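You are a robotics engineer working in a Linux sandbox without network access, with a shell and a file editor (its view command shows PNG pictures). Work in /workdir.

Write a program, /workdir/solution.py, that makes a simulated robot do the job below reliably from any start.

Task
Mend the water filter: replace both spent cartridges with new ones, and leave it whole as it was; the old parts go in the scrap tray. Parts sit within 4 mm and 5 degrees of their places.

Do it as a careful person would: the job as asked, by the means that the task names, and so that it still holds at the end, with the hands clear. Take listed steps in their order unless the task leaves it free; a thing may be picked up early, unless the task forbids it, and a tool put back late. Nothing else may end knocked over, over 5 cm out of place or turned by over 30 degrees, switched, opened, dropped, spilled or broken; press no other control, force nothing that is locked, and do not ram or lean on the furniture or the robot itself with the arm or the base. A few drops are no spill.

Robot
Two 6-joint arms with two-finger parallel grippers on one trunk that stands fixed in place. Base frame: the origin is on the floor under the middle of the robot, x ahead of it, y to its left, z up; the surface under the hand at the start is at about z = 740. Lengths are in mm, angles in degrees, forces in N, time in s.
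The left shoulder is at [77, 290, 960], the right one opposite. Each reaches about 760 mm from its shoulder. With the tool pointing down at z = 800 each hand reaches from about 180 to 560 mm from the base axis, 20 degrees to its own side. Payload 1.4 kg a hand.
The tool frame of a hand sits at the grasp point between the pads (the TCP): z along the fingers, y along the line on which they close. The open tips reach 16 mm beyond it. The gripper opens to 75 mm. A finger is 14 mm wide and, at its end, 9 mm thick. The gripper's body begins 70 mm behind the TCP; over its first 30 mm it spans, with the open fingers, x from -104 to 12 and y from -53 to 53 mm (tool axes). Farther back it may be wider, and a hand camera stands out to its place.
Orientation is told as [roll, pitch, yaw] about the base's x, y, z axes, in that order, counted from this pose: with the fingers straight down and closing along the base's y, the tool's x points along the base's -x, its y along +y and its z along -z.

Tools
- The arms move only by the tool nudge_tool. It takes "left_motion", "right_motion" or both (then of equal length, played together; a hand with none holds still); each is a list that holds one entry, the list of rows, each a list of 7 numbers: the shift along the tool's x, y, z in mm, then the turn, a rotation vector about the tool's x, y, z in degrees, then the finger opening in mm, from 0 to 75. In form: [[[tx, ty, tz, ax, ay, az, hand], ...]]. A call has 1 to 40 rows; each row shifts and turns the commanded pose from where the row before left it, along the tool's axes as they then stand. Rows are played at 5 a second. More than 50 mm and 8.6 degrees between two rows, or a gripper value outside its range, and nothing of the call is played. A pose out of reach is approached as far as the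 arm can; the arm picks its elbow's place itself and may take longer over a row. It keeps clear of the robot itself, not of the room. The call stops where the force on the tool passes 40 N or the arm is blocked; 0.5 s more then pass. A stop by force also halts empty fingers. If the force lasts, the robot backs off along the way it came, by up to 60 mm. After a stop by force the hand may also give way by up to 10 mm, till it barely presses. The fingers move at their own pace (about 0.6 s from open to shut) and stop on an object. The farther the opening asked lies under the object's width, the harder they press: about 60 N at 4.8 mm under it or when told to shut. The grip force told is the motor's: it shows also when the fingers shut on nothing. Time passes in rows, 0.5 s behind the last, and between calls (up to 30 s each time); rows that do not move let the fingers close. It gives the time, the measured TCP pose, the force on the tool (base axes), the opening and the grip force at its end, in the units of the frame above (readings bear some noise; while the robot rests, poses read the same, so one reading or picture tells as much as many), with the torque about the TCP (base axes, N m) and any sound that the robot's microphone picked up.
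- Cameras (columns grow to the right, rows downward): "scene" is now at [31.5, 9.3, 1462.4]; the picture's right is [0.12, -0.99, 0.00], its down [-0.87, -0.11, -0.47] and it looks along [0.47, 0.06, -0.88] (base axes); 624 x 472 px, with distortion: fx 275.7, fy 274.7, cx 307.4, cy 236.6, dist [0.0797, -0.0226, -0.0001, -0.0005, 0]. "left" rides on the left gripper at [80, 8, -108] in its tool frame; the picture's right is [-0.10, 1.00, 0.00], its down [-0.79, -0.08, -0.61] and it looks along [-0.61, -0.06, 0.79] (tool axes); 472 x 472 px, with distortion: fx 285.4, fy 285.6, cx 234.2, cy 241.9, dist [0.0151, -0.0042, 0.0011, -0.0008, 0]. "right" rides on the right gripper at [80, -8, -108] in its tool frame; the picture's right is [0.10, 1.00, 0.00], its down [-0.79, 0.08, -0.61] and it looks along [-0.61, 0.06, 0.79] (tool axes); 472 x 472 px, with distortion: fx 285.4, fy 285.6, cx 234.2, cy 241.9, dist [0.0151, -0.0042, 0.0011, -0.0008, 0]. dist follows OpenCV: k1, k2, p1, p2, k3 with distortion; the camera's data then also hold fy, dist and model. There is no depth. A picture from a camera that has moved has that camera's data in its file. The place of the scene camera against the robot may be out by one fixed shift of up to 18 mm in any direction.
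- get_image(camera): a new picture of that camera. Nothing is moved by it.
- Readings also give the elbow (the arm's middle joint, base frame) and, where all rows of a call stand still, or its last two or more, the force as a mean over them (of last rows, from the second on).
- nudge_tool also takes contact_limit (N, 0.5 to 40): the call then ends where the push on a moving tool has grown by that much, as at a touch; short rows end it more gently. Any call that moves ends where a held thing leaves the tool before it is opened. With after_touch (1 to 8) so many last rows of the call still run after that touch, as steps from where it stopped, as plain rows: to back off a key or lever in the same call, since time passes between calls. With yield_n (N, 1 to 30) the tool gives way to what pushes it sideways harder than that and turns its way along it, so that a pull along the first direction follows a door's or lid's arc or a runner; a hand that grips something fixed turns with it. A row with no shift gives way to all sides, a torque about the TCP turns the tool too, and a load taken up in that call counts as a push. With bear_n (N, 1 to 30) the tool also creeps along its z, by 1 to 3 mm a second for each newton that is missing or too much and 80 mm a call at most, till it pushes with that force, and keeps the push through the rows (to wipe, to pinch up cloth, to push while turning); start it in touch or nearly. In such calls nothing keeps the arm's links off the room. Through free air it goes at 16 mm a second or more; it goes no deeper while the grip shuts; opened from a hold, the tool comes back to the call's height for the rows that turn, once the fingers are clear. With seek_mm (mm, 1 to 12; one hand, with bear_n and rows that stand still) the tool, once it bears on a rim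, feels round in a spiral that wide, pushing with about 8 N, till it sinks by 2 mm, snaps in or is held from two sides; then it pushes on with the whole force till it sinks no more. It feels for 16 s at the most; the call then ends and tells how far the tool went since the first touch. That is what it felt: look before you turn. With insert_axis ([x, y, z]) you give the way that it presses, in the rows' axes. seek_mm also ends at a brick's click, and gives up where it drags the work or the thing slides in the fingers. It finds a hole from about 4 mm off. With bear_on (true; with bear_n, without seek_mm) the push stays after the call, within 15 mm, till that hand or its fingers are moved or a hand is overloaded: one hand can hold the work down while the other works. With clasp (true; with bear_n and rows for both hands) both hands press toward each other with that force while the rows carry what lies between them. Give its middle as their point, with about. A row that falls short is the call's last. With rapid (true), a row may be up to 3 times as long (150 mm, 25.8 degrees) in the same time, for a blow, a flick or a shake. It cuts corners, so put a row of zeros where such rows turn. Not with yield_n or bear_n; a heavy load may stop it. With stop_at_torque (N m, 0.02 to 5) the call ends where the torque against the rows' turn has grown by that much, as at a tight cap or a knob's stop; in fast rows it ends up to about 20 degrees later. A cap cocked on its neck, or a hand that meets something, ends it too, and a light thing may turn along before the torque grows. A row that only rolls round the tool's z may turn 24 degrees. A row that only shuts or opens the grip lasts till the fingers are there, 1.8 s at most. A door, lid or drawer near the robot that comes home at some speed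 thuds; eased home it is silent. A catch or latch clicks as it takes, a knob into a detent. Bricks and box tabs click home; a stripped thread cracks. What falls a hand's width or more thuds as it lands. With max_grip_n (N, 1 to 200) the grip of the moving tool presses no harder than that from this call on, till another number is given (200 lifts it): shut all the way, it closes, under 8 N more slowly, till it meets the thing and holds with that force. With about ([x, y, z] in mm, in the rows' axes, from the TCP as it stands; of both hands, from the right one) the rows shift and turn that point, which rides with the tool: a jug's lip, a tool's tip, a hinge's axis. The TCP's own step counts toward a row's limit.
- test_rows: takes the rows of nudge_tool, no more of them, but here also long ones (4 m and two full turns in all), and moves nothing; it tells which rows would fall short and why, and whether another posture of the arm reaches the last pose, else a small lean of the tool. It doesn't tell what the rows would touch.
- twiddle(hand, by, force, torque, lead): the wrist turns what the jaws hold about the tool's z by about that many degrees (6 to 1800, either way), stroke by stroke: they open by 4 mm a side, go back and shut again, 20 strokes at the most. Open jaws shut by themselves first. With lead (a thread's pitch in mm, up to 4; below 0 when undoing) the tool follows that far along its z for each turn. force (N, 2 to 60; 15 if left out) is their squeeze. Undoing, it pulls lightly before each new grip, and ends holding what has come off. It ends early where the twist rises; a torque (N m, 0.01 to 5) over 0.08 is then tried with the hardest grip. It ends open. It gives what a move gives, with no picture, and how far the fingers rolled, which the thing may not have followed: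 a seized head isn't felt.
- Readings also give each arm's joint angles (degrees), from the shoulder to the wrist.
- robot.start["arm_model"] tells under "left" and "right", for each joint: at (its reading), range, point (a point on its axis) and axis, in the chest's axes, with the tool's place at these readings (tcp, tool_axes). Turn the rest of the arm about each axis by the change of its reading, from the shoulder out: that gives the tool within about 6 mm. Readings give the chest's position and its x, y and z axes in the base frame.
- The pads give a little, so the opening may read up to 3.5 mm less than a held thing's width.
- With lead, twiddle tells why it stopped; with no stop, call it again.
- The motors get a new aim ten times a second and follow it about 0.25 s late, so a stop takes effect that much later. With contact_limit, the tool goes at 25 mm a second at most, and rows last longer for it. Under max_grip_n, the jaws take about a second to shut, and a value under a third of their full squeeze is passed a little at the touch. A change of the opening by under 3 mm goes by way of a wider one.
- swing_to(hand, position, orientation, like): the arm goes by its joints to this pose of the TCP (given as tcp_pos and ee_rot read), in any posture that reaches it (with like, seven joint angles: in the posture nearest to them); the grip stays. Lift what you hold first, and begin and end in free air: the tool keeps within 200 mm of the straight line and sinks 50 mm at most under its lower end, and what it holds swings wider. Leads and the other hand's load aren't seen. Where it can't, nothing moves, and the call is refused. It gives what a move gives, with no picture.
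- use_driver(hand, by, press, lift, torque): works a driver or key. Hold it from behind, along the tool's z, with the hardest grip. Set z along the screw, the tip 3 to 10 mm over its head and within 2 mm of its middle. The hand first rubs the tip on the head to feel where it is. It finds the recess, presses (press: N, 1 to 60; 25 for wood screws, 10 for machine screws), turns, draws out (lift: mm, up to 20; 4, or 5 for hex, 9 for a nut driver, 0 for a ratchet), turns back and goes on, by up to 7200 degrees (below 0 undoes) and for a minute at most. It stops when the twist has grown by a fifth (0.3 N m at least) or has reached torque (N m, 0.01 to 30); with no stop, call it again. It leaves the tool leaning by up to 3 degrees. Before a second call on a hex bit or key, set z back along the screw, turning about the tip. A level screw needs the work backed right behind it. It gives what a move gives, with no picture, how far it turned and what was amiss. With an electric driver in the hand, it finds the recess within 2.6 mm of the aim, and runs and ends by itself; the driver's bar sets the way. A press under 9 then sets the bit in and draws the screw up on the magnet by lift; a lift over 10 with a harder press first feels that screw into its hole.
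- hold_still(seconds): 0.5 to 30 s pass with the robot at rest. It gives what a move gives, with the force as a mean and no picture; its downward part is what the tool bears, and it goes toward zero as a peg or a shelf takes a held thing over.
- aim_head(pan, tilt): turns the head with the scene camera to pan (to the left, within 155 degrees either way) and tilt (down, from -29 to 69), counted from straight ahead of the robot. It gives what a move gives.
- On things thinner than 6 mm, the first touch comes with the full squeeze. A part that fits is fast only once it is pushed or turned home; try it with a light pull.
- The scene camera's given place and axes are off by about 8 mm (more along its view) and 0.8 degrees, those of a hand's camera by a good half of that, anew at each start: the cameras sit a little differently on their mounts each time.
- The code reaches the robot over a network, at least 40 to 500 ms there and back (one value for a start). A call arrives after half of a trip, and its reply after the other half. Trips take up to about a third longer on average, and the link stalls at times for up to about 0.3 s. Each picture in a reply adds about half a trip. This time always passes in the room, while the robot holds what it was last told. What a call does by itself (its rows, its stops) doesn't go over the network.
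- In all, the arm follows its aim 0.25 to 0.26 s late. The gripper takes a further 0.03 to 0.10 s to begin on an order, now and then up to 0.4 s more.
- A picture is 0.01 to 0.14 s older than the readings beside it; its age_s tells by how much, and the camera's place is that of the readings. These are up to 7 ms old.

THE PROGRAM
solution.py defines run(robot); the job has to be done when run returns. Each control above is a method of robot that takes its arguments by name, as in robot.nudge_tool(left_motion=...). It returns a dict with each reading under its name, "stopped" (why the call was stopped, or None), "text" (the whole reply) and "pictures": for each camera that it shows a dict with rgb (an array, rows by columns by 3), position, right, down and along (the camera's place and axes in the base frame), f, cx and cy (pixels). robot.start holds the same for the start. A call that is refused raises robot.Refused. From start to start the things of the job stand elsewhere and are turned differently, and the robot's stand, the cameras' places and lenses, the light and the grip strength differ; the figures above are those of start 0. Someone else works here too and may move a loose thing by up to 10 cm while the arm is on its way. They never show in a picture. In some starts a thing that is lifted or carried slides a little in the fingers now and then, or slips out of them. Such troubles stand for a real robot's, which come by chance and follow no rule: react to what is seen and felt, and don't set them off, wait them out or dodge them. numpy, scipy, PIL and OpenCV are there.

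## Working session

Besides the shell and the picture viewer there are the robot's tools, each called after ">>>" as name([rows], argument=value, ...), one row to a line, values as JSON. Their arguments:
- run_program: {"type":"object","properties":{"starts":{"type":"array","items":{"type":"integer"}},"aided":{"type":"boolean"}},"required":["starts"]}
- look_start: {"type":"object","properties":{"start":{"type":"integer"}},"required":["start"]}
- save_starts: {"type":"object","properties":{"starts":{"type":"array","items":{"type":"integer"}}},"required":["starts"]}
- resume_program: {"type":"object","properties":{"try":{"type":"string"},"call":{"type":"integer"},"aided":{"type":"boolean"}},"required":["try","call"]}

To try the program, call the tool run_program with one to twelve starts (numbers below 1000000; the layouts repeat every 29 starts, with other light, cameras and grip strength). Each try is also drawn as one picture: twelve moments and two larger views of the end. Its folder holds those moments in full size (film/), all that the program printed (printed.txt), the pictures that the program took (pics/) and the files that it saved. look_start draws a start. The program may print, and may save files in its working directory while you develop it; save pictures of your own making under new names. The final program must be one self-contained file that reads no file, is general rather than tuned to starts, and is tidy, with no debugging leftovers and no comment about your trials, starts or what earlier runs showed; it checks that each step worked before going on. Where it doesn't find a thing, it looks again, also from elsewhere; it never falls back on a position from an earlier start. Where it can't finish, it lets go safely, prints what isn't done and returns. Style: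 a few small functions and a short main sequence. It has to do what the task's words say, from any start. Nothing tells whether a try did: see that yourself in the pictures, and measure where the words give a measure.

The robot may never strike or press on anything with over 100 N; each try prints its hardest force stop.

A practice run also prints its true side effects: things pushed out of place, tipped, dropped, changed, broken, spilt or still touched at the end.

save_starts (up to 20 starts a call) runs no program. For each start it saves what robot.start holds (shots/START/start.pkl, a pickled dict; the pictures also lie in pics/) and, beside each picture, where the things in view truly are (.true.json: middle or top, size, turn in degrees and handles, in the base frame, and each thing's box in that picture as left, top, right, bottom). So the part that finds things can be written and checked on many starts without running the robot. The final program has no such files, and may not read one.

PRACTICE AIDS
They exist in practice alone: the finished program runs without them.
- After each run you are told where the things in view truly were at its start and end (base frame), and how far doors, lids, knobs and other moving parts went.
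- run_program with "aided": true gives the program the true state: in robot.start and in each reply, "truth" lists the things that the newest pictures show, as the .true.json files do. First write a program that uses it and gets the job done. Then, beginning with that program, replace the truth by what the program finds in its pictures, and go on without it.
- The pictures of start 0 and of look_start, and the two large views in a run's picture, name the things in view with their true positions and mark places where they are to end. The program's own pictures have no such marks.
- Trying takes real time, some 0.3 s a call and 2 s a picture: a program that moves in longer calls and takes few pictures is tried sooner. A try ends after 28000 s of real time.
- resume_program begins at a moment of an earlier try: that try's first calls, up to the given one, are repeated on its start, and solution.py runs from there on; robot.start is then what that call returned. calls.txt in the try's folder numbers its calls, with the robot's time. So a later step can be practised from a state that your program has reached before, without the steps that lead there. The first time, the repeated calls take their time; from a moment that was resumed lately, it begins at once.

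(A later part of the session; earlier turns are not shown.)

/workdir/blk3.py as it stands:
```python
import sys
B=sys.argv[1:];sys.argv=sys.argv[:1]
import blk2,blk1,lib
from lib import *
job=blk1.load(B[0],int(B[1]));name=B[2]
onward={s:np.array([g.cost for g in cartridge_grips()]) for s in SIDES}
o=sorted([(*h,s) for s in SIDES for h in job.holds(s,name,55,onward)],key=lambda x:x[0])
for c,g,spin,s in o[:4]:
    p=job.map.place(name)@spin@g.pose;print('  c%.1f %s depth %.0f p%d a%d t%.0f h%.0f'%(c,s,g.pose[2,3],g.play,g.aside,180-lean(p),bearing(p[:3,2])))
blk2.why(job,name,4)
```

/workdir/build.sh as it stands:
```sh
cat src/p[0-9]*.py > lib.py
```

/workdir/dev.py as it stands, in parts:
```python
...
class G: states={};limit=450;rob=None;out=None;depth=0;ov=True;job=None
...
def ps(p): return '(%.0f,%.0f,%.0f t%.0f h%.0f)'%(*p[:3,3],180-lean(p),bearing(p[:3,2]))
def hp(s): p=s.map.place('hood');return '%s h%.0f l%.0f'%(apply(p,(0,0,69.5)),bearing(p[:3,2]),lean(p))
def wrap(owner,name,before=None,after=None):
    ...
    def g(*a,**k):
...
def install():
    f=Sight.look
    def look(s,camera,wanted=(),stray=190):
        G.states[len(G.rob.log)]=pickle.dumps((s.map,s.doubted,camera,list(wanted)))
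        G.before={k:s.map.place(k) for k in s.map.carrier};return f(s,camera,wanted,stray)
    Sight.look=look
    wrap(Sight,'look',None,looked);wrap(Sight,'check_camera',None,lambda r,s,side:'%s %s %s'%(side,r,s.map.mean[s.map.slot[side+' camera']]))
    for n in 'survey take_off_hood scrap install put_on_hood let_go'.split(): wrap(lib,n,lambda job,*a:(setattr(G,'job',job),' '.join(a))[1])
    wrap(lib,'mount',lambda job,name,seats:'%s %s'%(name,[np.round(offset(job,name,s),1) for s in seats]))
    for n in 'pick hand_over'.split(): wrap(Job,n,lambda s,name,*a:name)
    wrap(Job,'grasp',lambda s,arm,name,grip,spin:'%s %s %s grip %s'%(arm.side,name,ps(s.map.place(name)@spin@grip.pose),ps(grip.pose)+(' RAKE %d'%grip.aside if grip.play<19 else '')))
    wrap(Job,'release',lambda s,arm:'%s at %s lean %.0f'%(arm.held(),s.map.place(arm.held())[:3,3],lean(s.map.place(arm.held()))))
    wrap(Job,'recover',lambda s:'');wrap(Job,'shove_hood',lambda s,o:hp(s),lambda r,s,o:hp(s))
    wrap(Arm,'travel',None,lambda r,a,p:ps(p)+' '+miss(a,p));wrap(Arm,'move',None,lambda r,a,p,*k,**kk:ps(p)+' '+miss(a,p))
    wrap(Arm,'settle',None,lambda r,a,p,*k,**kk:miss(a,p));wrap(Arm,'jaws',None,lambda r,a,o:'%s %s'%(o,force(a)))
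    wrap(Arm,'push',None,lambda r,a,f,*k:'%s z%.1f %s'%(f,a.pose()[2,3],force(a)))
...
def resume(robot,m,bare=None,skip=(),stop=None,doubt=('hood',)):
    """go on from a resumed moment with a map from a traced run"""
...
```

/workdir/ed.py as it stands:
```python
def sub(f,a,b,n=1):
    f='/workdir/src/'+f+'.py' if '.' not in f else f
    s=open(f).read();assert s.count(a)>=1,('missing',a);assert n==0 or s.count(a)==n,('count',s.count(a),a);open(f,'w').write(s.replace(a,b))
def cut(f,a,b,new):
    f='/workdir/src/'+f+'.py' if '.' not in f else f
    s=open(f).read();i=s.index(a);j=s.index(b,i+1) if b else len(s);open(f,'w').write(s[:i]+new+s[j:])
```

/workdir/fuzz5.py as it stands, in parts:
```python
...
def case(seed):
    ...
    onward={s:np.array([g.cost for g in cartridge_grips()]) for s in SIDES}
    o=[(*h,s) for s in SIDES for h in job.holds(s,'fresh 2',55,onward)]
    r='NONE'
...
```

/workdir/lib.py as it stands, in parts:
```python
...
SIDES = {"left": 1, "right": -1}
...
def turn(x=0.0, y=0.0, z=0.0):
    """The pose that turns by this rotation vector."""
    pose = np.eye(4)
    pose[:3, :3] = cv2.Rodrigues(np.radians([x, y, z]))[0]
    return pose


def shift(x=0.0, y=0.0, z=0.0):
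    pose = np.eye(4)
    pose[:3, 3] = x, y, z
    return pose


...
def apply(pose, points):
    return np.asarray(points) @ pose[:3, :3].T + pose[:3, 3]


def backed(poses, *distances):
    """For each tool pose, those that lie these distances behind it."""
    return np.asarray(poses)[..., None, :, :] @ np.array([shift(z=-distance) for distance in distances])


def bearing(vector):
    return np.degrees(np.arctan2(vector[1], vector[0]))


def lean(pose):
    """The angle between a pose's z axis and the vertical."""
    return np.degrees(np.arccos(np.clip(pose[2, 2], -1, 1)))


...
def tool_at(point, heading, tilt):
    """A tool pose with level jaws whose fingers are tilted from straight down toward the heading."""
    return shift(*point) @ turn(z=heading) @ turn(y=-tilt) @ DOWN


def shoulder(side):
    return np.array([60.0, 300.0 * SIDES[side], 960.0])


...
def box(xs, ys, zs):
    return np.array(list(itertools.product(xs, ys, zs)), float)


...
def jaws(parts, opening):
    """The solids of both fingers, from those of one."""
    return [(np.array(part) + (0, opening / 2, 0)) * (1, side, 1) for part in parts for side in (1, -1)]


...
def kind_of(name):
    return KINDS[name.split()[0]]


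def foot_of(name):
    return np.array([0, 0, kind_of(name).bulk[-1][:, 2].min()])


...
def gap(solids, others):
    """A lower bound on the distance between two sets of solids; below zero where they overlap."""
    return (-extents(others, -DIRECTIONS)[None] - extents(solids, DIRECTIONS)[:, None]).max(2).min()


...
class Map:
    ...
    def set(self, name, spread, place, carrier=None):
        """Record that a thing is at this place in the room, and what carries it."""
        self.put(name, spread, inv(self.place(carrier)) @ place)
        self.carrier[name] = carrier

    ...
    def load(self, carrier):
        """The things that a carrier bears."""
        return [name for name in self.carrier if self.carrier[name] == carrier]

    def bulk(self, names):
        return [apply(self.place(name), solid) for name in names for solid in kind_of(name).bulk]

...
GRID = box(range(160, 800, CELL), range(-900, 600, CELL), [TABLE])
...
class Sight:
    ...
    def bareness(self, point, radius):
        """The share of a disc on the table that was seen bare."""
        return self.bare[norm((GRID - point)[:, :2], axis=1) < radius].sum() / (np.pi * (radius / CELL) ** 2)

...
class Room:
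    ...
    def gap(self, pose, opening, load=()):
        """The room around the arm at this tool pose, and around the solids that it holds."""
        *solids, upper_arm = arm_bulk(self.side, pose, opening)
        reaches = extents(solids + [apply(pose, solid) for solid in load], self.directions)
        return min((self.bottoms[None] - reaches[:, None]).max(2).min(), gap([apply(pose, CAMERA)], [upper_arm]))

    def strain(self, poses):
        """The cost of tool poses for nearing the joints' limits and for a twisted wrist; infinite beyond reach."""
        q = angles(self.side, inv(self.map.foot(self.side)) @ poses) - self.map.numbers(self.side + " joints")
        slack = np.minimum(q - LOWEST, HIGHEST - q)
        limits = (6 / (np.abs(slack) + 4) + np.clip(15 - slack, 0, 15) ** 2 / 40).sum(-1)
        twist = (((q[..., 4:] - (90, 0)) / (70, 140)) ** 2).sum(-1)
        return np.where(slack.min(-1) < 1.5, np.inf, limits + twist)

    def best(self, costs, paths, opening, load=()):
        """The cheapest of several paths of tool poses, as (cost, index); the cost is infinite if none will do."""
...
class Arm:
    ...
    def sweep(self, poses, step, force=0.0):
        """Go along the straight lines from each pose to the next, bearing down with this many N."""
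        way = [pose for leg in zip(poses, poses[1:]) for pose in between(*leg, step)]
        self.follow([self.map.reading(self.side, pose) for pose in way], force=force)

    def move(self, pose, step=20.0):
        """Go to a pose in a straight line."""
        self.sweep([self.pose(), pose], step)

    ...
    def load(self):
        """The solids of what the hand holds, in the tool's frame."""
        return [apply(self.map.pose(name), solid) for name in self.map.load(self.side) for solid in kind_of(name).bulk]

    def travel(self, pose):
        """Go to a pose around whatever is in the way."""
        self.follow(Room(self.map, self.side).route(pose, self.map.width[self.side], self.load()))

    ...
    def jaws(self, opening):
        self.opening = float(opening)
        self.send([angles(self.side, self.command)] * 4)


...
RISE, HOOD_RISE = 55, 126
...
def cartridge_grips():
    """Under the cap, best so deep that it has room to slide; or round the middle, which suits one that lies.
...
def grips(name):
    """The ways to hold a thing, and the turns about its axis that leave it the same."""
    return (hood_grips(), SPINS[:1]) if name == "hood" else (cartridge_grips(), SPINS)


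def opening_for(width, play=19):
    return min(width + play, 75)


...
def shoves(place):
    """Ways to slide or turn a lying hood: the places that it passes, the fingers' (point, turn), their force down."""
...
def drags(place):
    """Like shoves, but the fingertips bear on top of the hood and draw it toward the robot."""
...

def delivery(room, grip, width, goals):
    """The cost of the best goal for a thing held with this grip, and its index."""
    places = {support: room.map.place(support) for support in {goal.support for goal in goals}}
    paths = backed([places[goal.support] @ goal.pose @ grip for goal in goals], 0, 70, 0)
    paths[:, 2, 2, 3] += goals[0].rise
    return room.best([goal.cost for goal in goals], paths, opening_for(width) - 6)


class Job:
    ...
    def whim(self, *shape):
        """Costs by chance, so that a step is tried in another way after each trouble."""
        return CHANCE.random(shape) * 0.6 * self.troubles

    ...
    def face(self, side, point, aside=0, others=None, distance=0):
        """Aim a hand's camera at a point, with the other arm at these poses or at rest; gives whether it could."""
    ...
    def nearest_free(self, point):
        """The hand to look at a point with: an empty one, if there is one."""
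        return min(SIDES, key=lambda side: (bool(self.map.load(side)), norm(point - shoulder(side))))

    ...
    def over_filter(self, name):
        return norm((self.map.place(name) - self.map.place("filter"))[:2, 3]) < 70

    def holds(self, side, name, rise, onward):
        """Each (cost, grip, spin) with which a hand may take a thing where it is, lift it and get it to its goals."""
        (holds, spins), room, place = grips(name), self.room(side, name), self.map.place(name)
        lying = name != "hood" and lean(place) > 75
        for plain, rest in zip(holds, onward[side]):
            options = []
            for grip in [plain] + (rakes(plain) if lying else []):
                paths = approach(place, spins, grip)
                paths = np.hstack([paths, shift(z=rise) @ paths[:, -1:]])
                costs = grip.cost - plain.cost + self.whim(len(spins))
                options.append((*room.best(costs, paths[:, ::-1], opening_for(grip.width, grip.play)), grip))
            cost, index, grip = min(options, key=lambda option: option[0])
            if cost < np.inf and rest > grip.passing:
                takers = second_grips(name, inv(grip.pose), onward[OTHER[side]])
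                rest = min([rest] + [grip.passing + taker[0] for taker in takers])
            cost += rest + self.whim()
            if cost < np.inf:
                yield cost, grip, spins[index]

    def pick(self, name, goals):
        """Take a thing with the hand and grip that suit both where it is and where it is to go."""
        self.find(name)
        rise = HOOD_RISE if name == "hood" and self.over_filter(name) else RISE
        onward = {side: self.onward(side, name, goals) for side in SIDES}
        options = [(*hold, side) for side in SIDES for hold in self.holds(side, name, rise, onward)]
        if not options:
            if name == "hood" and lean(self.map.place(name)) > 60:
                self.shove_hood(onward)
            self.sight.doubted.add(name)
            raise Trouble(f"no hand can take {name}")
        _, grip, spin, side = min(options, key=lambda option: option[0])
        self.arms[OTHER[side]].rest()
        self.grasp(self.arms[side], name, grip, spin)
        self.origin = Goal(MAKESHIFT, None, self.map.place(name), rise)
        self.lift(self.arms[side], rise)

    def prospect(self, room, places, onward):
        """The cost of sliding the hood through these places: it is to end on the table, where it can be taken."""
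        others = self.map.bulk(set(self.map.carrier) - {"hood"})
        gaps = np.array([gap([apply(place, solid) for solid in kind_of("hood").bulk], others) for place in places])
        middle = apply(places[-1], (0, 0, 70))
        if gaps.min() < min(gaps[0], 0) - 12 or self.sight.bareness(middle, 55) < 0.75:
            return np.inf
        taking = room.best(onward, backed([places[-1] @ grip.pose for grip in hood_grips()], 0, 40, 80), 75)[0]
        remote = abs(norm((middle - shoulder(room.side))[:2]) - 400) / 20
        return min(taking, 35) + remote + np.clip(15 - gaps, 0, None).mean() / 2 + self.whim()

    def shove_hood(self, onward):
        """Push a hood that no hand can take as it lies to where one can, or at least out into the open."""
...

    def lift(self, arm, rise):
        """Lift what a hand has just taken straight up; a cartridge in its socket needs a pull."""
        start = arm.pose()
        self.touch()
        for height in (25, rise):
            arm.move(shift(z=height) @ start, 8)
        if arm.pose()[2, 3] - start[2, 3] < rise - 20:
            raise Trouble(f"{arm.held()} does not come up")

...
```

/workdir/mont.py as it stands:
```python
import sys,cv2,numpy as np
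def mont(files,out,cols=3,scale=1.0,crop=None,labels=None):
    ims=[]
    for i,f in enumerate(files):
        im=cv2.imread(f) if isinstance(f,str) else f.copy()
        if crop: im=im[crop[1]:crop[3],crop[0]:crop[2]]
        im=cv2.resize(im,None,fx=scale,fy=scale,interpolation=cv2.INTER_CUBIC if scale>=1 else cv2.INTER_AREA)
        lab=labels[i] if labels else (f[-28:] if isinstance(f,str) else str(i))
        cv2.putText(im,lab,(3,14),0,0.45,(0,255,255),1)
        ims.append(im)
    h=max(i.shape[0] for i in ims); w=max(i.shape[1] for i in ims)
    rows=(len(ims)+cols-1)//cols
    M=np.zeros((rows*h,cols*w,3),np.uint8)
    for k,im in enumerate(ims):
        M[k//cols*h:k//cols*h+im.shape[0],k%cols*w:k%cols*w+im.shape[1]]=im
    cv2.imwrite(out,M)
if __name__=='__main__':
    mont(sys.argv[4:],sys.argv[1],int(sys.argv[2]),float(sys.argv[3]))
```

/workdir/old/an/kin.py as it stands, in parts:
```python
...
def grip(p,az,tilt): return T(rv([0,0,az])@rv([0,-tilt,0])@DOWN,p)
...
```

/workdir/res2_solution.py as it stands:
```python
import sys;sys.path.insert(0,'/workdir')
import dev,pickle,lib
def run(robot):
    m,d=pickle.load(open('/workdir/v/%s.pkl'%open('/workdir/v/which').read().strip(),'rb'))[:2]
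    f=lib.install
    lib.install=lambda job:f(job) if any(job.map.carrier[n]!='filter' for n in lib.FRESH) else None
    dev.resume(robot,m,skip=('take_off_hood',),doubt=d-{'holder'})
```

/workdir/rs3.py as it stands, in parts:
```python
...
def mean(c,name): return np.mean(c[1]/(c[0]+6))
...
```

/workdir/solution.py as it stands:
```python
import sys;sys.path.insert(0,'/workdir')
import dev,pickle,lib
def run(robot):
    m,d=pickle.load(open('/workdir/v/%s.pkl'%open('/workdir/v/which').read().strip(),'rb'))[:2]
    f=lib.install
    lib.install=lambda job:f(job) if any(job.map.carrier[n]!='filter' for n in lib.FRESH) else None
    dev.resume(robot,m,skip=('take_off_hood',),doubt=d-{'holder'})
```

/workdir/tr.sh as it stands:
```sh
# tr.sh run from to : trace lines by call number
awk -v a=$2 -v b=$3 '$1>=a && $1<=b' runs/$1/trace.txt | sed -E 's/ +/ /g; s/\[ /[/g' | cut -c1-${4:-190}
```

```bash
cd /workdir && sh tr.sh 053_start262 0 48 150
```

```text
 3 463 =look scene fir sp1 hod let hor DOUBT {'fresh 2'} ERR spent1(-8,-2,1|-0) hood(-6,-5,1|1)
 3 463 scrap spent 1
 3 463 scrap spent 2
 3 463 install 
 4 467 =travel (499,77,977 t25 h-27) l miss [-0.3 0.3 0.6] [0.2 -0.2 0.1] F[-4 3 -2] w74.9
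 5 467 =look left fir let fr2(-6,81,-23|133) DOUBT {'spent 2'} ERR 
 5 467 pick fresh 2
 5 467 grasp left fresh 2 (587,57,770 t16 h19) grip (-8,0,-53 t95 h0) RAKE 0
 6 476 =jaws 51 F[0 0 1] w51.0
 7 481 =travel (566,50,847 t16 h19) l miss [-4.2 -2. -3.5] [-0.7 -0.6 0.8] F[-8 4 -1] w51.0
 8 482 =move (566,50,847 t16 h19) l miss [-2.5 -1.7 -5.2] [-0.4 -0.1 0.5] F[3 -2 0] w51.0
 8 482 =settle l miss [-2.5 -1.7 -5.2] [-0.4 -0.1 0.5] F[3 -2 0] w51.0
 9 482 =look left fir let fr2(1,-1,-2|1) DOUBT {'spent 2'} ERR 
 10 485 =move (578,54,802 t16 h15) l miss [1. -1.9 5.9] [0.8 0.3 -0.2] F[3 -2 2] w51.0
 13 490 =settle l miss [-0.6 0.2 -0. ] [-0.1 -0.1 -0.1] F[-4 2 1] w51.0
 14 490 =look left fir let fr2 DOUBT {'spent 2'} ERR 
 15 493 =move (588,56,769 t16 h14) l miss [0.8 -1.8 -0.6] [0.4 0.1 -0.1] F[-10 4 0] w51.0
 16 494 =settle l miss [0.2 -0.1 0.4] [-0. -0.1 -0.1] F[-6 3 1] w51.0
 17 496 =jaws 0 F[-3 2 0] w42.8
 18 498 =move (588,56,794 t16 h14) l miss [-4.1 2. -12.4] [-1.3 -0.5 0.2] F[-3 1 -3] w42.8
 19 501 =move (588,56,824 t16 h14) l miss [-1.9 0.7 -16.5] [-1.4 -0.4 0.2] F[3 -1 -3] w42.8
 20 501 =look left fir(2,-1,0|0) let fr2(-1,2,-2|1)[in hand [-8.7 0.2 -52.7] l90] DOUBT {'spent 2'} ERR leaflet(-4,-2,1|0)
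 20 501 hand_over fresh 2
 21 513 !! stopped in row 9 (left hand): the held thing left the tool; the commanded pose is now the measured one None 
 21 513 TROUBLE the left arm was stopped
 21 513 recover 
 24 517 =jaws 0 F[-3 1 -1] w0.2
 25 519 =jaws 62 F[2 -1 1] w62.2
 27 521 install 
 28 525 =travel (451,153,953 t25 h-21) l miss [0.3 -1.7 -5.4] [-0.2 0.8 -0.3] F[1 -1 -1] w62.2
 29 525 =look left fir(-1,3,0|0) let(-0,2,0|0) hor(-0,2,-0|0) fr2(-2,-20,10|4) DOUBT {'spent 2'} ERR fresh2(-18,29,11|0)
 29 525 pick fresh 2
 29 525 TROUBLE no hand can take fresh 2
 29 525 recover 
 33 536 install 
 34 539 =travel (452,136,902 t40 h-23) l miss [-0.3 1.5 -4.1] [-0.2 0.4 -0.2] F[0 0 -1] w62.2
 35 539 =look left fir let hor DOUBT {'fresh 2', 'spent 2'} ERR 
 36 545 =travel (363,173,1052 t25 h-23) l miss [1.9 1.9 1.7] [-0.2 -0.7 -0.1] F[0 0 0] w62.2
 37 545 =look left fir sp1 hod let hor DOUBT {'fresh 2', 'spent 2'} ERR spent1(-6,-1,1|-0) hood(-6,-5,0|1)
 38 551 =travel (250,420,1040 t10 h30) l miss [-0.1 -2.5 -0. ] [-0.4 -0.1 -0.5] F[0 -1 -2] w62.2
 39 551 =look scene fir sp1 hod let hor DOUBT {'fresh 2', 'spent 2'} ERR spent1(-6,-1,1|-0) hood(-5,-5,0|1)
 40 558 =travel (493,187,963 t25 h-58) l miss [-0.8 0.4 -4. ] [0. 0.2 -0.2] F[-5 1 -3] w62.2
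 41 558 =look left fir try let hor fr2(22,-31,-11|7) DOUBT {'spent 2'} ERR 
 41 558 pick fresh 2
 41 558 TROUBLE no hand can take fresh 2
 41 558 recover 
 45 568 install 
 46 572 =travel (448,120,859 t55 h-25) l miss [-0.9 1. -4.8] [-0.1 0.8 -0. ] F[2 1 1] w62.2
 47 572 =look left fir let fr2 DOUBT {'spent 2'} ERR 
 47 572 pick fresh 2
 47 572 TROUBLE no hand can take fresh 2
 47 572 recover 
```

```bash
cd /workdir && python3 blk1.py 053_start262 47 'fresh 2' 2>&1 | grep -v -E 'best gap -[1-9][0-9]' | tail -14; python3 blk3.py 053_start262 47 'fresh 2'; python3 mont.py v/t.png 2 1 runs/053_start262/ov/020.jpg runs/053_start262/ov/029.jpg runs/053_start262/ov/041.jpg runs/053_start262/ov/047.jpg
```

```text
spent 1 [ 423. -220.  767.] x h-92 z h-92 l90 None
spent 2 [ 526. -238.  767.] x h-90 z h-90 l89 None
hood [ 561. -521.  740.] x h-119 z h66 l0 None
tray [ 481. -189.  740.] x h-91 z h61 l0 None
leaflet [709.  27. 742.] x h-92 z h-7 l1 None
holder [524. 251. 740.] x h-114 z h-82 l0 None
fresh 1 [486.   9. 869.] x h-103 z h118 l0 filter
fresh 2 [574.  59. 761.] x h-104 z h76 l91 None
{'filter': 2.8, 'spent 1': 138.1, 'spent 2': 100.4, 'hood': 406.5, 'tray': 78.1, 'leaflet': 15.9, 'holder': 100.2, 'fresh 1': 33.7}
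Traceback (most recent call last):
  File "/workdir/blk1.py", line 11, in <module>
    holds,spins=grips(name);spins=np.vstack([spins@shift(y=a) for a in ASIDES])
                                                                       ^^^^^^
NameError: name 'ASIDES' is not defined. Did you mean: 'SIDES'?
 47    0  =look left fir let fr2 DOUBT {'spent 2'} ERR 
    gap -4.0 at step 3 left depth -15 p8 a-7 tool t26 h-70 -12.2 part 4 leaflet0 table 4.2
    gap -4.5 at step 3 left depth -22 p8 a-7 tool t26 h-70 -11.1 part 4 leaflet0 table 4.4
    gap -5.1 at step 3 left depth -48 p8 a-7 tool t30 h-76 -10.1 part 4 leaflet0 table 8.6
    gap -5.5 at step 3 left depth -51 p8 a-14 tool t19 h-52 -5.5 part 7 filter2 table 8.1
```

View /workdir/v/t.png

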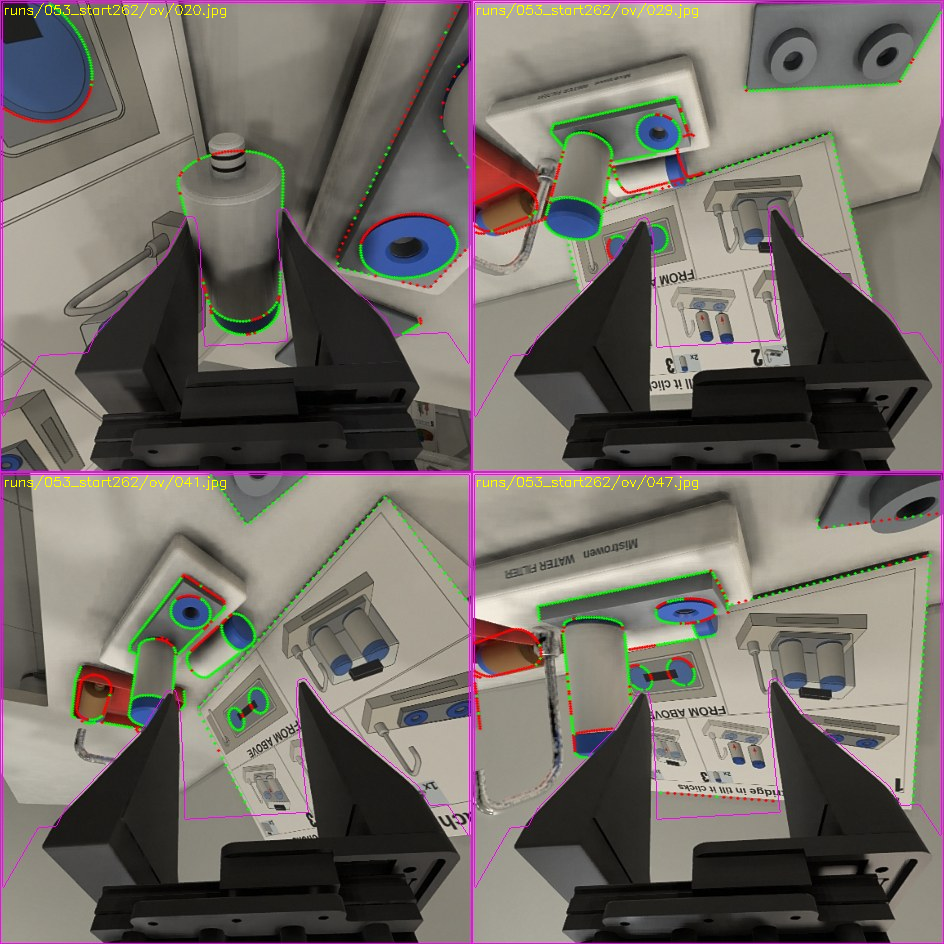

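```bash
cd /workdir && python3 - <<'E'
from ed import *
sub('p8','''def delivery(room''','''def draws(place):
    """Like drags, for a lying cartridge: the fingertips ride on its back and draw it along itself."""
    for way, size, depth in itertools.product((-15, 0, 15, 165, 180, 195), (50, 90, 130), (10, 65)):
        steps = apply(turn(z=bearing(place[:3, 2]) + way), box(np.linspace(0, size, 7), [0], [0]))
        start = apply(place, (0, 0, -depth)) + (0, 0, 34)
        yield np.array([shift(*step) @ place for step in steps]), [(start + step, 0) for step in steps], 6


def delivery(room''')
sub('p2','''def foot_of(name):''','''def middle_of(name):
    return np.array([0, 0, 70 if name == "hood" else -46])


def foot_of(name):''')
sub('p8','''            if name == "hood" and lean(self.map.place(name)) > 60:
                self.shove_hood(onward)
''','''            if lean(self.map.place(name)) > 60:
                self.shove(name, onward)
''')
cut('p8','    def prospect(','    def lift(','''    def prospect(self, room, name, places, onward):
        """The cost of sliding a thing through these places: it is to end on the table, where it can be taken."""
        (holds, spins), others = grips(name), self.map.bulk(set(self.map.carrier) - {name})
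        gaps = np.array([gap([apply(place, solid) for solid in kind_of(name).bulk], others) for place in places])
        middle = apply(places[-1], middle_of(name))
        if gaps.min() < min(gaps[0], 0) - 12 or self.sight.bareness(middle, holds[0].width - 4) < 0.75:
            return np.inf
        costs = np.repeat(np.minimum(onward, [grip.passing for grip in holds]), len(spins))
        paths = backed(np.vstack([places[-1] @ spins @ grip.pose for grip in holds]), 0, 40, 80)
        taking = room.best(costs, paths, opening_for(holds[0].width))[0]
        remote = abs(norm((middle - shoulder(room.side))[:2]) - 400) / 20
        return min(taking, 35) + remote + np.clip(15 - gaps, 0, None).mean() / 2 + self.whim()

    def slides(self, room, name, onward):
        """Each way to slide a lying thing: (cost, its last place, the force down, the tool's path)."""
        place = self.map.place(name)
        if name == "hood":
            ways, ahead = [*shoves(place), *drags(place)], apply(place, middle_of(name)) - shoulder(room.side)
            swings = -45, 0, 45
        else:
            ways, ahead, swings = draws(place), place[:3, 2], (-40, -20, 0, 20, 40, 140, 160, 180, 200, 220)
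        for places, pushes, force in ways:
            cost = self.prospect(room, name, places, onward)
            for swing, tilt in itertools.product(swings, (8, 22, 33)):
                path = [tool_at(point, bearing(ahead) + swing, tilt) @ turn(z=-angle) @ shift(x=6)
                        for point, angle in pushes]
                yield cost, places[-1], force, [shift(z=RISE) @ path[0], *path, shift(z=RISE) @ path[-1]]

    def shove(self, name, onward):
        """Slide a thing that no hand can take as it lies to where one can, or at least out into the open."""
        middle = apply(self.map.place(name), middle_of(name))
        arm, opening = self.arms[self.nearest_free(middle)], 2 if name == "hood" else 24
        if self.face(arm.side, middle):
            self.sight.look(arm.side, [name])
        room = self.room(arm.side, name)
        costs, ends, forces, paths = map(np.array, zip(*self.slides(room, name, onward[arm.side])))
        index = room.best(costs, paths, opening)[1]
        if index is not None:
            above, *path, away = paths[index]
            arm.jaws(opening)
            arm.travel(above)
            self.sight.doubted.add(name)
            arm.move(path[0], 8)
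            arm.sweep(path, 8, forces[index])
            arm.move(away)
            self.map.set(name, np.full(6, 6), ends[index])
            arm.jaws(75)

''')
s=open('dev.py').read()
s=s.replace("wrap(Job,'shove_hood',lambda s,o:hp(s),lambda r,s,o:hp(s))","wrap(Job,'shove',lambda s,n,o:hp(s,n),lambda r,s,n,o:hp(s,n))")
s=s.replace("def hp(s): p=s.map.place('hood');return '%s h%.0f l%.0f'%(apply(p,(0,0,69.5))","def hp(s,n='hood'): p=s.map.place(n);return '%s h%.0f l%.0f'%(apply(p,middle_of(n))")
open('dev.py','w').write(s)
E
sh build.sh; grep -n "shove" *.py | grep -v -E '^(lib|solution)'; cat > blk4.py <<'E'
import sys
B=sys.argv[1:];sys.argv=sys.argv[:1]
import blk2,blk1,lib,time
from lib import *
def plan(job,name):
    job.sight.bare[:]=True;t=time.time()
    side=job.nearest_free(job.map.place(name)[:3,3]);room=job.room(side,name)
    onward=np.array([g.cost for g in cartridge_grips()])
    costs,ends,forces,paths=map(np.array,zip(*job.slides(room,name,onward)))
    c,i=room.best(costs,paths,24)
    if i is None: print('  no slide',np.min(costs));return
    p=paths[i][1];print('  c%.1f (prospect %.1f, least %.1f) %s from %s to %s t%.0f h%.0f gap %.1f %.0fs'%(c,costs[i],costs.min(),side,p[:3,3].round(),paths[i][-2][:3,3].round(),180-lean(p),bearing(p[:3,2]),min(room.gap(q,24) for q in paths[i]),time.time()-t))
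if B[0]=='f':
    for s in map(int,B[1:]): job,near,p=blk2.case(s);print(s,near,end='');plan(job,'fresh 2')
else: plan(blk1.load(B[0],int(B[1])),B[2])
E
export OMP_NUM_THREADS=1; (python3 blk4.py 053_start262 47 'fresh 2' > /tmp/a 2>&1 & python3 blk4.py f 4 35 42 52 56 57 > /tmp/b 2>&1; wait); cat /tmp/a /tmp/b
```

```text
dev.py:74:    wrap(Job,'recover',lambda s:'');wrap(Job,'shove',lambda s,n,o:hp(s,n),lambda r,s,n,o:hp(s,n))
 47    0  =look left fir let fr2 DOUBT {'spent 2'} ERR 
  c50.1 (prospect 49.0, least 48.6) left from [569.  54. 792.] to [581. 103. 792.] t33 h-64 gap 14.4 6s
4 filter  no slide 42.94493621179509
35 leaflet  c11.2 (prospect 10.6, least 10.6) left from [454. 117. 793.] to [405. 106. 793.] t33 h-12 gap 18.5 3s
42 tray  no slide 47.798591702900765
52 filter  no slide 47.844339604800965
56 filter  no slide 12.683620964615269
57 filter  no slide 41.142756377387606
```

```bash
cd /workdir && python3 - <<'E'
from ed import *
sub('p8','''    def holds(self, side, name, rise, onward):
        """Each (cost, grip, spin) with which a hand may take a thing where it is, lift it and get it to its goals."""
        (holds, spins), room, place = grips(name), self.room(side, name), self.map.place(name)
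''','''    def holds(self, side, name, place, rise, onward):
        """Each (cost, grip, spin) with which a hand may take a thing at a place, lift it and get it to its goals."""
        (holds, spins), room = grips(name), self.room(side, name)
''')
sub('p8','''        rise = HOOD_RISE if name == "hood" and self.over_filter(name) else RISE
''','''        place, rise = self.map.place(name), HOOD_RISE if name == "hood" and self.over_filter(name) else RISE
''')
sub('p8','self.holds(side, name, rise, onward)]','self.holds(side, name, place, rise, onward)]')
sub('p8','''            if lean(self.map.place(name)) > 60:
                self.shove''','''            if lean(place) > 60:
                self.shove''')
cut('p8','    def prospect(','    def slides(','''    def prospect(self, side, name, places, onward):
        """The cost of sliding a thing through these places: it is to end on the table, where it can be taken."""
        others = self.map.bulk(set(self.map.carrier) - {name})
        gaps = np.array([gap([apply(place, solid) for solid in kind_of(name).bulk], others) for place in places])
        middle = apply(places[-1], middle_of(name))
        if gaps.min() < min(gaps[0], 0) - 12 or self.sight.bareness(middle, 55 if name == "hood" else 35) < 0.75:
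            return np.inf
        taking = min([35] + [hold[0] for hold in self.holds(side, name, places[-1], RISE, onward)])
        remote = abs(norm((middle - shoulder(side))[:2]) - 400) / 20
        return taking + remote + np.clip(15 - gaps, 0, None).mean() / 2 + self.whim()

''')
sub('p8','def slides(self, room, name, onward):','def slides(self, side, name, onward):')
sub('p8','middle_of(name)) - shoulder(room.side)','middle_of(name)) - shoulder(side)')
sub('p8','self.prospect(room, name, places, onward)','self.prospect(side, name, places, onward)')
sub('p8','''        room = self.room(arm.side, name)
        costs, ends, forces, paths = map(np.array, zip(*self.slides(room, name, onward[arm.side])))
        index = room.best(costs, paths, opening)[1]
''','''        costs, ends, forces, paths = map(np.array, zip(*self.slides(arm.side, name, onward)))
        index = self.room(arm.side, name).best(costs, paths, opening)[1]
''')
sub('blk4.py',"onward=np.array([g.cost for g in cartridge_grips()])","onward={s:np.array([g.cost for g in cartridge_grips()]) for s in SIDES}")
sub('blk4.py',"job.slides(room,","job.slides(side,")
sub('blk4.py',"    c,i=room.best","    print(costs[::30].round());c,i=room.best")
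sub('blk3.py',"job.holds(s,name,55","job.holds(s,name,job.map.place(name),55")
sub('fuzz5.py',"job.holds(s,'fresh 2',55","job.holds(s,'fresh 2',p,55")
E
sh build.sh; export OMP_NUM_THREADS=1; (python3 blk4.py 053_start262 47 'fresh 2' > /tmp/a 2>&1; python3 blk4.py f 52 >> /tmp/a 2>&1 & python3 blk4.py f 4 57 > /tmp/b 2>&1; wait); cat /tmp/a /tmp/b
```

```text
 47    0  =look left fir let fr2 DOUBT {'spent 2'} ERR 
[27. 27. inf inf inf inf 49. 49. 50. 50. 23. 23. 52. 52. inf inf inf inf inf inf inf inf inf inf 51. 51. 53. 53. inf inf 49. 49. 51. 51. inf inf]
  c24.8 (prospect 23.5, least 23.5) left from [569.  54. 792.] to [601. 180. 792.] t33 h-64 gap 14.4 41s
52 filter[48. 48. 50. 50. 32. 32. 51. 51. 52. 52. 52. 52. 54. 54. inf inf inf inf inf inf inf inf inf inf 28. 28. inf inf inf inf 23. 23. inf inf inf inf]
  no slide 22.819175890121087
4 filter[45. 45. inf inf inf inf 48. 48. inf inf inf inf 51. 51. inf inf inf inf inf inf inf inf inf inf 45. 45. 43. 43. 17. 17. 24. 24. inf inf inf inf]
  no slide 17.272769781805493
57 filter[47. 47. inf inf inf inf 44. 44. 23. 23. 48. 48. 20. 20. 14. 14. 17. 17. inf inf inf inf inf inf 48. 48. inf inf inf inf 49. 49. inf inf inf inf]
  no slide 14.4159045424902
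```

```bash
cd /workdir && cat > blk5.py <<'E'
import sys
B=sys.argv[1:];sys.argv=sys.argv[:1]
import blk2,lib,time
from lib import *
for s in map(int,B):
    job,near,p=blk2.case(s);name='fresh 2';m=job.map;out=[]
    for side in SIDES:
      room=job.room(side,name)
      for depth in (0,10,40,65,78):
        pt=apply(p,(0,0,-depth))+(0,0,34)
        for sw in range(0,360,20):
          for tilt in (-15,8,22,33,42):
            T=tool_at(pt,bearing(p[:3,2])+sw,tilt)@shift(x=6)
            P=np.array([T,shift(z=55)@T])
            if room.strain(P).max()<np.inf:
                g=min(room.gap(q,24) for q in P)
                if g>2: out.append((side[0],depth,sw,tilt,round(float(g))))
    print(s,len(out),[o for o in out if min(o[2]%180,180-o[2]%180)<=40][:14],'| wide',[o for o in out if min(o[2]%180,180-o[2]%180)==60][:5])
E
export OMP_NUM_THREADS=1; python3 blk5.py 4 42 52 56 57
```

```text
4 6 [] | wide []
42 26 [('l', 65, 320, -15, 9), ('l', 78, 320, -15, 9), ('r', 65, 320, -15, 9), ('r', 78, 320, -15, 9)] | wide [('l', 10, 240, 8, 2), ('l', 40, 240, 8, 12), ('r', 40, 120, 33, 11), ('r', 40, 300, -15, 13), ('r', 65, 300, -15, 9)]
52 23 [('l', 0, 200, 42, 13), ('l', 0, 220, 33, 13), ('l', 0, 220, 42, 14), ('l', 10, 200, 42, 12), ('l', 10, 220, 33, 13), ('l', 10, 220, 42, 11)] | wide [('l', 0, 240, 33, 15), ('l', 0, 240, 42, 14), ('l', 10, 240, 33, 15), ('l', 10, 240, 42, 11), ('r', 10, 240, 42, 11)]
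56 35 [('l', 65, 20, -15, 2), ('r', 0, 140, -15, 13), ('r', 0, 320, 33, 8), ('r', 0, 320, 42, 13), ('r', 10, 140, -15, 6), ('r', 10, 320, 33, 7), ('r', 10, 320, 42, 6), ('r', 65, 140, -15, 3)] | wide [('l', 10, 120, 8, 3), ('r', 0, 120, -15, 18), ('r', 0, 300, 33, 8), ('r', 0, 300, 42, 17), ('r', 10, 120, -15, 10)]
57 16 [('l', 0, 160, 42, 5), ('l', 0, 180, 33, 5), ('l', 0, 180, 42, 14), ('l', 0, 320, -15, 18), ('l', 10, 180, 42, 12), ('l', 10, 320, -15, 8), ('r', 0, 0, 8, 4), ('r', 0, 320, -15, 18), ('r', 0, 340, -15, 9), ('r', 0, 340, 8, 6), ('r', 10, 0, 8, 4), ('r', 10, 320, -15, 8), ('r', 10, 340, -15, 6), ('r', 40, 0, -15, 2)] | wide [('l', 0, 300, -15, 6), ('r', 0, 300, -15, 6)]
```

```bash
cd /workdir && python3 - <<'E'
from ed import *
cut('p8','def draws(','def delivery(','''def draws(place):
    """Like drags, for a lying cartridge: the fingertips ride on one end and draw it along itself."""
    for (end, depth), way, size in itertools.product(((0, 10), (180, 65)), (-15, 0, 15), (50, 90, 130)):
        steps = apply(turn(z=bearing(place[:3, 2]) + end + way), box(np.linspace(0, size, 7), [0], [0]))
        start = apply(place, (0, 0, -depth)) + (0, 0, 34)
        yield np.array([shift(*step) @ place for step in steps]), [(start + step, 0) for step in steps], 6


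''')
cut('p8','    def slides(','    def shove(','''    def slides(self, side, name, onward):
        """Each way to slide a lying thing: (cost, its last place, the force down, the tool's path)."""
        place = self.map.place(name)
        if name == "hood":
            ways, ahead = [*shoves(place), *drags(place)], apply(place, middle_of(name)) - shoulder(side)
            swings = -45, 0, 45
        else:
            ways, ahead, swings = draws(place), place[:3, 2], [*range(-40, 41, 20), *range(140, 221, 20)]
        for places, pushes, force in ways:
            cost = self.prospect(side, name, places, onward)
            for swing, tilt in itertools.product(swings, (8, 22, 33)):
                path = [tool_at(point, bearing(ahead) + swing, tilt) @ turn(z=-angle) @ shift(x=6)
                        for point, angle in pushes]
                yield cost, places[-1], force, [shift(z=RISE) @ path[0], *path, shift(z=RISE) @ path[-1]]

''')
import pickle
st=pickle.load(open('runs/053_start262/states.pkl','rb'))
open('v/m262b.pkl','wb').write(st[47])
s=open('res2_solution.py').read().replace("dev.resume(robot,m,","dev.resume(robot,m,bare=lib.GRID[:,0]>380,").replace("d-{'holder'}","d-{'holder','spent 2'}")
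open('res2_solution.py','w').write(s)
E
sh build.sh; echo m262b > v/which; cp res2_solution.py solution.py; sed -n '1,3p;44,49p' runs/053_start262/calls.txt; wc -l runs/053_start262/calls.txt; python3 blk4.py 053_start262 47 'fresh 2'
```

```text
1 0.3 s get_image
2 1.4 s get_image
3 6.3 s nudge_tool
44 111.9 s nudge_tool
45 112.1 s get_image
46 114.7 s nudge_tool
47 116.2 s nudge_tool
48 116.3 s get_image
49 119.1 s nudge_tool
298 runs/053_start262/calls.txt
 47    0  =look left fir let fr2 DOUBT {'spent 2'} ERR 
[27. inf inf 49. 50. 23. 52. inf inf inf inf inf 51. 53. inf 49. 51. inf]
  c24.8 (prospect 23.5, least 23.5) left from [569.  54. 792.] to [601. 180. 792.] t33 h-64 gap 14.4 20s
```

>>> resume_program(try="053_start262", call=262, aided=true)

```text
start 262: the program ran to its end; ended at 884 s after 144 calls; force stops 0; side effects: none; picture: runs/054_start262/film.png
truly, at the start (base frame, mm): water filter middle [487.0, 25.0, 828.0], turned -103.0 degrees; filter hood middle [497.0, 45.0, 839.0], turned -103.0 degrees; fresh cartridge middle [422.0, 289.0, 794.0], turned 37.0 degrees; fresh cartridge middle [565.0, 150.0, 762.0], turned 48.0 degrees; spent cartridge middle [505.0, 81.0, 825.0], turned -103.0 degrees; spent cartridge middle [489.0, 9.0, 825.0], turned -103.0 degrees; filter scrap top [485.0, -190.0, 744.0], turned -90.0 degrees; scrap tray middle [485.0, -190.0, 755.0], turned -90.0 degrees; cartridge holder middle [525.0, 250.0, 751.0], turned -114.0 degrees; filter leaflet middle [712.0, 29.0, 873.0], turned -92.0 degrees
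truly, at the end (base frame, mm): water filter middle [487.0, 25.0, 828.0], turned -103.0 degrees; filter hood middle [497.0, 44.0, 839.0], turned -104.0 degrees; fresh cartridge middle [488.0, 9.0, 825.0], turned -51.0 degrees; fresh cartridge middle [505.0, 81.0, 825.0], turned 21.0 degrees; spent cartridge middle [543.0, -189.0, 766.0], turned -179.0 degrees; spent cartridge middle [432.0, -174.0, 766.0], turned 178.0 degrees; filter scrap top [485.0, -187.0, 744.0], turned -91.0 degrees; cartridge holder middle [525.0, 251.0, 751.0], turned -114.0 degrees; scrap tray middle [485.0, -187.0, 755.0], turned -91.0 degrees
86 the right arm was stopped;
calls 145 t 884.3 cpu 62
```

```bash
cd /workdir && sh tr.sh 054_start262 0 60 140 | grep -v -E '=settle'; sh tr.sh 054_start262 84 92 140
```

```text
 3 577 =look scene fir sp1 hod let DOUBT {'fresh 2'} ERR spent1(-6,-1,1|-0) hood(-5,-5,0|1)
 3 577 scrap spent 1
 3 577 scrap spent 2
 3 577 install 
 4 582 =travel (509,92,915 t25 h-25) l miss [0.1 2. 1.7] [-0.2 -0.2 0.2] F[-8 3 -3] w74.7
 5 582 =look left fir let DOUBT {'fresh 2'} ERR 
 6 587 =travel (388,148,1040 t25 h-25) l miss [0.6 1.1 1.3] [-0.1 -0.2 0.3] F[2 0 1] w74.7
 7 587 =look left fir sp1 hod let hor DOUBT {'fresh 2', 'spent 2'} ERR spent1(-5,-1,1|-0) hood(-5,-5,0|1)
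 8 593 =travel (250,420,1040 t10 h30) l miss [-0.8 -2.4 0. ] [-0.3 -0.2 -0.5] F[0 -1 1] w74.7
 9 593 =look scene fir sp1 hod let hor DOUBT {'fresh 2', 'spent 2'} ERR spent1(-5,-1,1|-0) hood(-5,-6,0|1)
 10 598 =travel (388,148,1040 t25 h-25) l miss [-1.3 -1.1 -1. ] [0.2 0.3 0.5] F[1 1 -1] w74.7
 11 598 =look left fir sp1 hod let hor fr2(-203,-110,2|156) DOUBT {'spent 2'} ERR spent1(-5,-1,1|-0) hood(-5,-6,0|1) fresh2(-2,2,3|2)
 11 598 pick fresh 2
 12 614 =travel (250,420,1040 t10 h30) l miss [-0.5 -2.2 0. ] [-0.4 -0.3 -0.3] F[-1 -2 -2] w74.7
 12 614 grasp right fresh 2 (362,-2,769 t3 h-80) grip (4,0,-48 t95 h180)
 13 615 =jaws 62 F[0 1 0] w61.4
 14 623 =travel (361,1,849 t3 h-80) r miss [-3.3 -0.6 -5.7] [-0.8 0.4 -0.2] F[1 3 -1] w61.4
 15 625 =move (361,1,849 t3 h-80) r miss [-2.9 -0.7 -5. ] [-0.7 0.4 -0.1] F[0 0 -2] w61.4
 16 625 =look right fir fr2(1,-2,-1|3) DOUBT {'spent 2'} ERR 
 17 628 =move (362,-0,801 t5 h-80) r miss [-1.1 -0.2 2.7] [-0.2 -0.1 -0.1] F[1 1 1] w61.4
 19 629 =look right fir fr2 DOUBT {'spent 2'} ERR 
 20 632 =move (363,-4,766 t6 h-80) r miss [-1. -0.1 1. ] [0. -0.1 0.1] F[-2 -2 0] w61.4
 21 634 =jaws 0 F[-2 -3 0] w42.7
 22 636 =move (362,-4,792 t6 h-79) r miss [-1.4 -3.1 -6.3] [-0.7 0.6 -0. ] F[2 2 -2] w42.7
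 23 638 =move (362,-4,822 t6 h-79) r miss [-2.1 -3. -6.4] [-0.7 0.7 -0. ] F[0 0 -3] w42.7
 24 638 =look right fir fr2(2,1,-3|1)[in hand [4.8 0.2 -48.4] l89] DOUBT {'spent 2'} ERR 
 24 638 hand_over fresh 2
 25 664 =travel (340,-80,990 t50 h90) r miss [-0.2 -0. -0.8] [1.1 -0.2 -0.1] F[-1 1 -2] w42.2
 26 664 =look right let fr2(-0,2,-2|1)[in hand [6.8 0.2 -48.4] l72] DOUBT {'spent 2'} ERR 
 26 664 grasp left fresh 2 (323,-66,991 t60 h-61) grip (-2,0,-28 t35 h0)
 27 666 =jaws 62 F[0 0 1] w61.3
 29 676 =travel (290,-6,1032 t60 h-61) l miss [1.1 1. 0.5] [-0.2 0.1 -0.1] F[0 0 1] w61.3
 30 678 =move (290,-6,1032 t60 h-60) l miss [1. 1. -2.4] [0.2 0.1 -0.2] F[1 1 -1] w61.3
 31 678 =look left sp1 sp2(12,-3,-4|7) hod try fr2[in hand [7. 0.3 -48.3] l73] ERR spent1(-4,-1,1|-0) spent2(2,-6,-2|2) hood(-4,-6,-0|1)
 32 682 =move (309,-39,1009 t60 h-61) l miss [-1.5 1.8 -7.6] [1. -0.5 0.1] F[-1 0 -2] w61.3
 35 685 =look left sp1 sp2 hod try fr2[in hand [7.1 0.5 -48.2] l73] ERR spent1(-4,-1,1|-0) spent2(2,-6,-2|3) hood(-4,-6,0|1)
 36 689 =move (327,-69,990 t60 h-62) l miss [-0.9 0.3 -4.2] [0.7 -0.4 0.3] F[0 1 -1] w61.3
 44 701 =jaws 0 F[0 -1 1] w42.7
 45 703 =jaws 62 F[0 0 0] w62.4
 46 705 =move (342,-142,1042 t49 h90) r miss [-1. -0.7 -2.8] [0.6 0.2 0.8] F[-2 2 -3] w62.4
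 47 705 =look left sp1 hod try fr2[in hand [-0.4 -0.1 -28.2] l73] ERR spent1(-4,-0,1|-0) hood(-4,-6,-0|1)
 48 709 =travel (250,-420,1040 t10 h-30) r miss [0.8 0.3 2.3] [-0.4 0.1 0.2] F[1 0 2] w62.4
 49 716 =travel (502,81,896 t35 h-29) l miss [-1.6 1.7 -0.3] [-0.1 0.1 0.1] F[0 0 -1] w42.7
 50 720 =travel (384,-21,975 t40 h41) r miss [-0.8 -2. -0.9] [0.1 0.4 -0.1] F[0 0 -1] w62.4
 51 722 =move (502,81,896 t35 h-29) l miss [1. 0.2 2.9] [-0.2 -0.4 0.1] F[-6 2 -1] w42.7
 52 722 =look left fir let fr2[in hand [-0.4 0. -28.3] l0] ERR 
 53 722 =look right fir hor fr2[in hand [-0.5 0.1 -28.1] l0] ERR 
 54 726 =move (502,81,876 t35 h-29) l miss [-0.9 1. 2.1] [-0.2 0.2 0.2] F[0 0 -1] w42.7
 55 726 =look left fir let fr2[in hand [-0.5 0. -28.2] l0] ERR 
 56 726 =look right fir hor fr2[in hand [-0.7 0. -28. ] l0] ERR 
 57 730 =move (502,81,863 t35 h-29) l miss [-1. 0.9 3.4] [-0.1 0.1 0.2] F[-3 1 -1] w42.7
 60 732 =look left fir let fr2[in hand [-0.7 0.1 -28.1] l0] ERR 
 84 775 =move (557,-518,878 t60 h-30) r miss [-0.4 0.2 -0.6] [0. -0. 0.3] F[-2 0 0] w75.2
 84 775 =settle r miss [-0.4 0.2 -0.6] [0. -0. 0.3] F[-2 0 0] w75.2
 85 777 =jaws 0 F[-3 1 0] w59.6
 86 780 !! stopped in row 7 (right hand): the held thing left the tool; the commanded pose is now the measured one None 
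 86 780 TROUBLE the right arm was stopped
 86 780 recover 
 91 786 =jaws 0 F[0 0 0] w0.0
 92 788 =jaws 75 F[1 0 0] w75.1
 92 788 put_on_hood 
```

```bash
cd /workdir && cat > res3_solution.py <<'E'
import sys;sys.path.insert(0,'/workdir')
import dev,pickle,lib
def run(robot):
    m,d=pickle.load(open('/workdir/v/m262.pkl','rb'))[:2]
    f=lib.install
    lib.install=lambda job:f(job) if any(job.map.carrier[n]!='filter' for n in lib.FRESH) else None
    rakes,shove=lib.rakes,lib.Job.shove
    lib.rakes=lambda grip:[]
    def first(s,*a): lib.rakes=rakes;return shove(s,*a)
    lib.Job.shove=first
    dev.resume(robot,m,bare=lib.GRID[:,0]>380,skip=('take_off_hood','put_on_hood','check_tray'),doubt=d-{'holder'})
E
cp res3_solution.py solution.py
```

```text
(no output)
```

>>> resume_program(try="052_start262", call=216, aided=true)

```text
start 262: the program ran to its end; ended at 764 s after 107 calls; force stops 0; side effects: none; picture: runs/055_start262/film.png
truly, at the start (base frame, mm): water filter middle [487.0, 25.0, 828.0], turned -103.0 degrees; filter hood middle [497.0, 45.0, 839.0], turned -103.0 degrees; fresh cartridge middle [422.0, 289.0, 794.0], turned 37.0 degrees; fresh cartridge middle [565.0, 150.0, 762.0], turned 48.0 degrees; spent cartridge middle [505.0, 81.0, 825.0], turned -103.0 degrees; spent cartridge middle [489.0, 9.0, 825.0], turned -103.0 degrees; filter scrap top [485.0, -190.0, 744.0], turned -90.0 degrees; scrap tray middle [485.0, -190.0, 755.0], turned -90.0 degrees; cartridge holder middle [525.0, 250.0, 751.0], turned -114.0 degrees; filter leaflet middle [712.0, 29.0, 873.0], turned -92.0 degrees
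truly, at the end (base frame, mm): water filter middle [487.0, 25.0, 828.0], turned -103.0 degrees; filter hood middle [568.0, -516.0, 809.0], turned -120.0 degrees; fresh cartridge middle [488.0, 9.0, 825.0], turned -51.0 degrees; fresh cartridge middle [504.0, 82.0, 825.0], turned 23.0 degrees; spent cartridge middle [543.0, -189.0, 766.0], turned -179.0 degrees; spent cartridge middle [432.0, -174.0, 766.0], turned 178.0 degrees; filter scrap top [485.0, -187.0, 744.0], turned -91.0 degrees; scrap tray middle [485.0, -187.0, 755.0], turned -91.0 degrees; cartridge holder middle [516.0, 263.0, 751.0], turned -119.0 degrees
truly, parts that move: door lever turns from 0 (shut) to 40 (open) degrees: -0 at the start, -0 to -0 on the way, -0 at the end
13 no hand can take fresh 2; 27 no hand can take fresh 2; 41 no hand can take fresh 2;
calls 108 t 764.2 cpu 150
```

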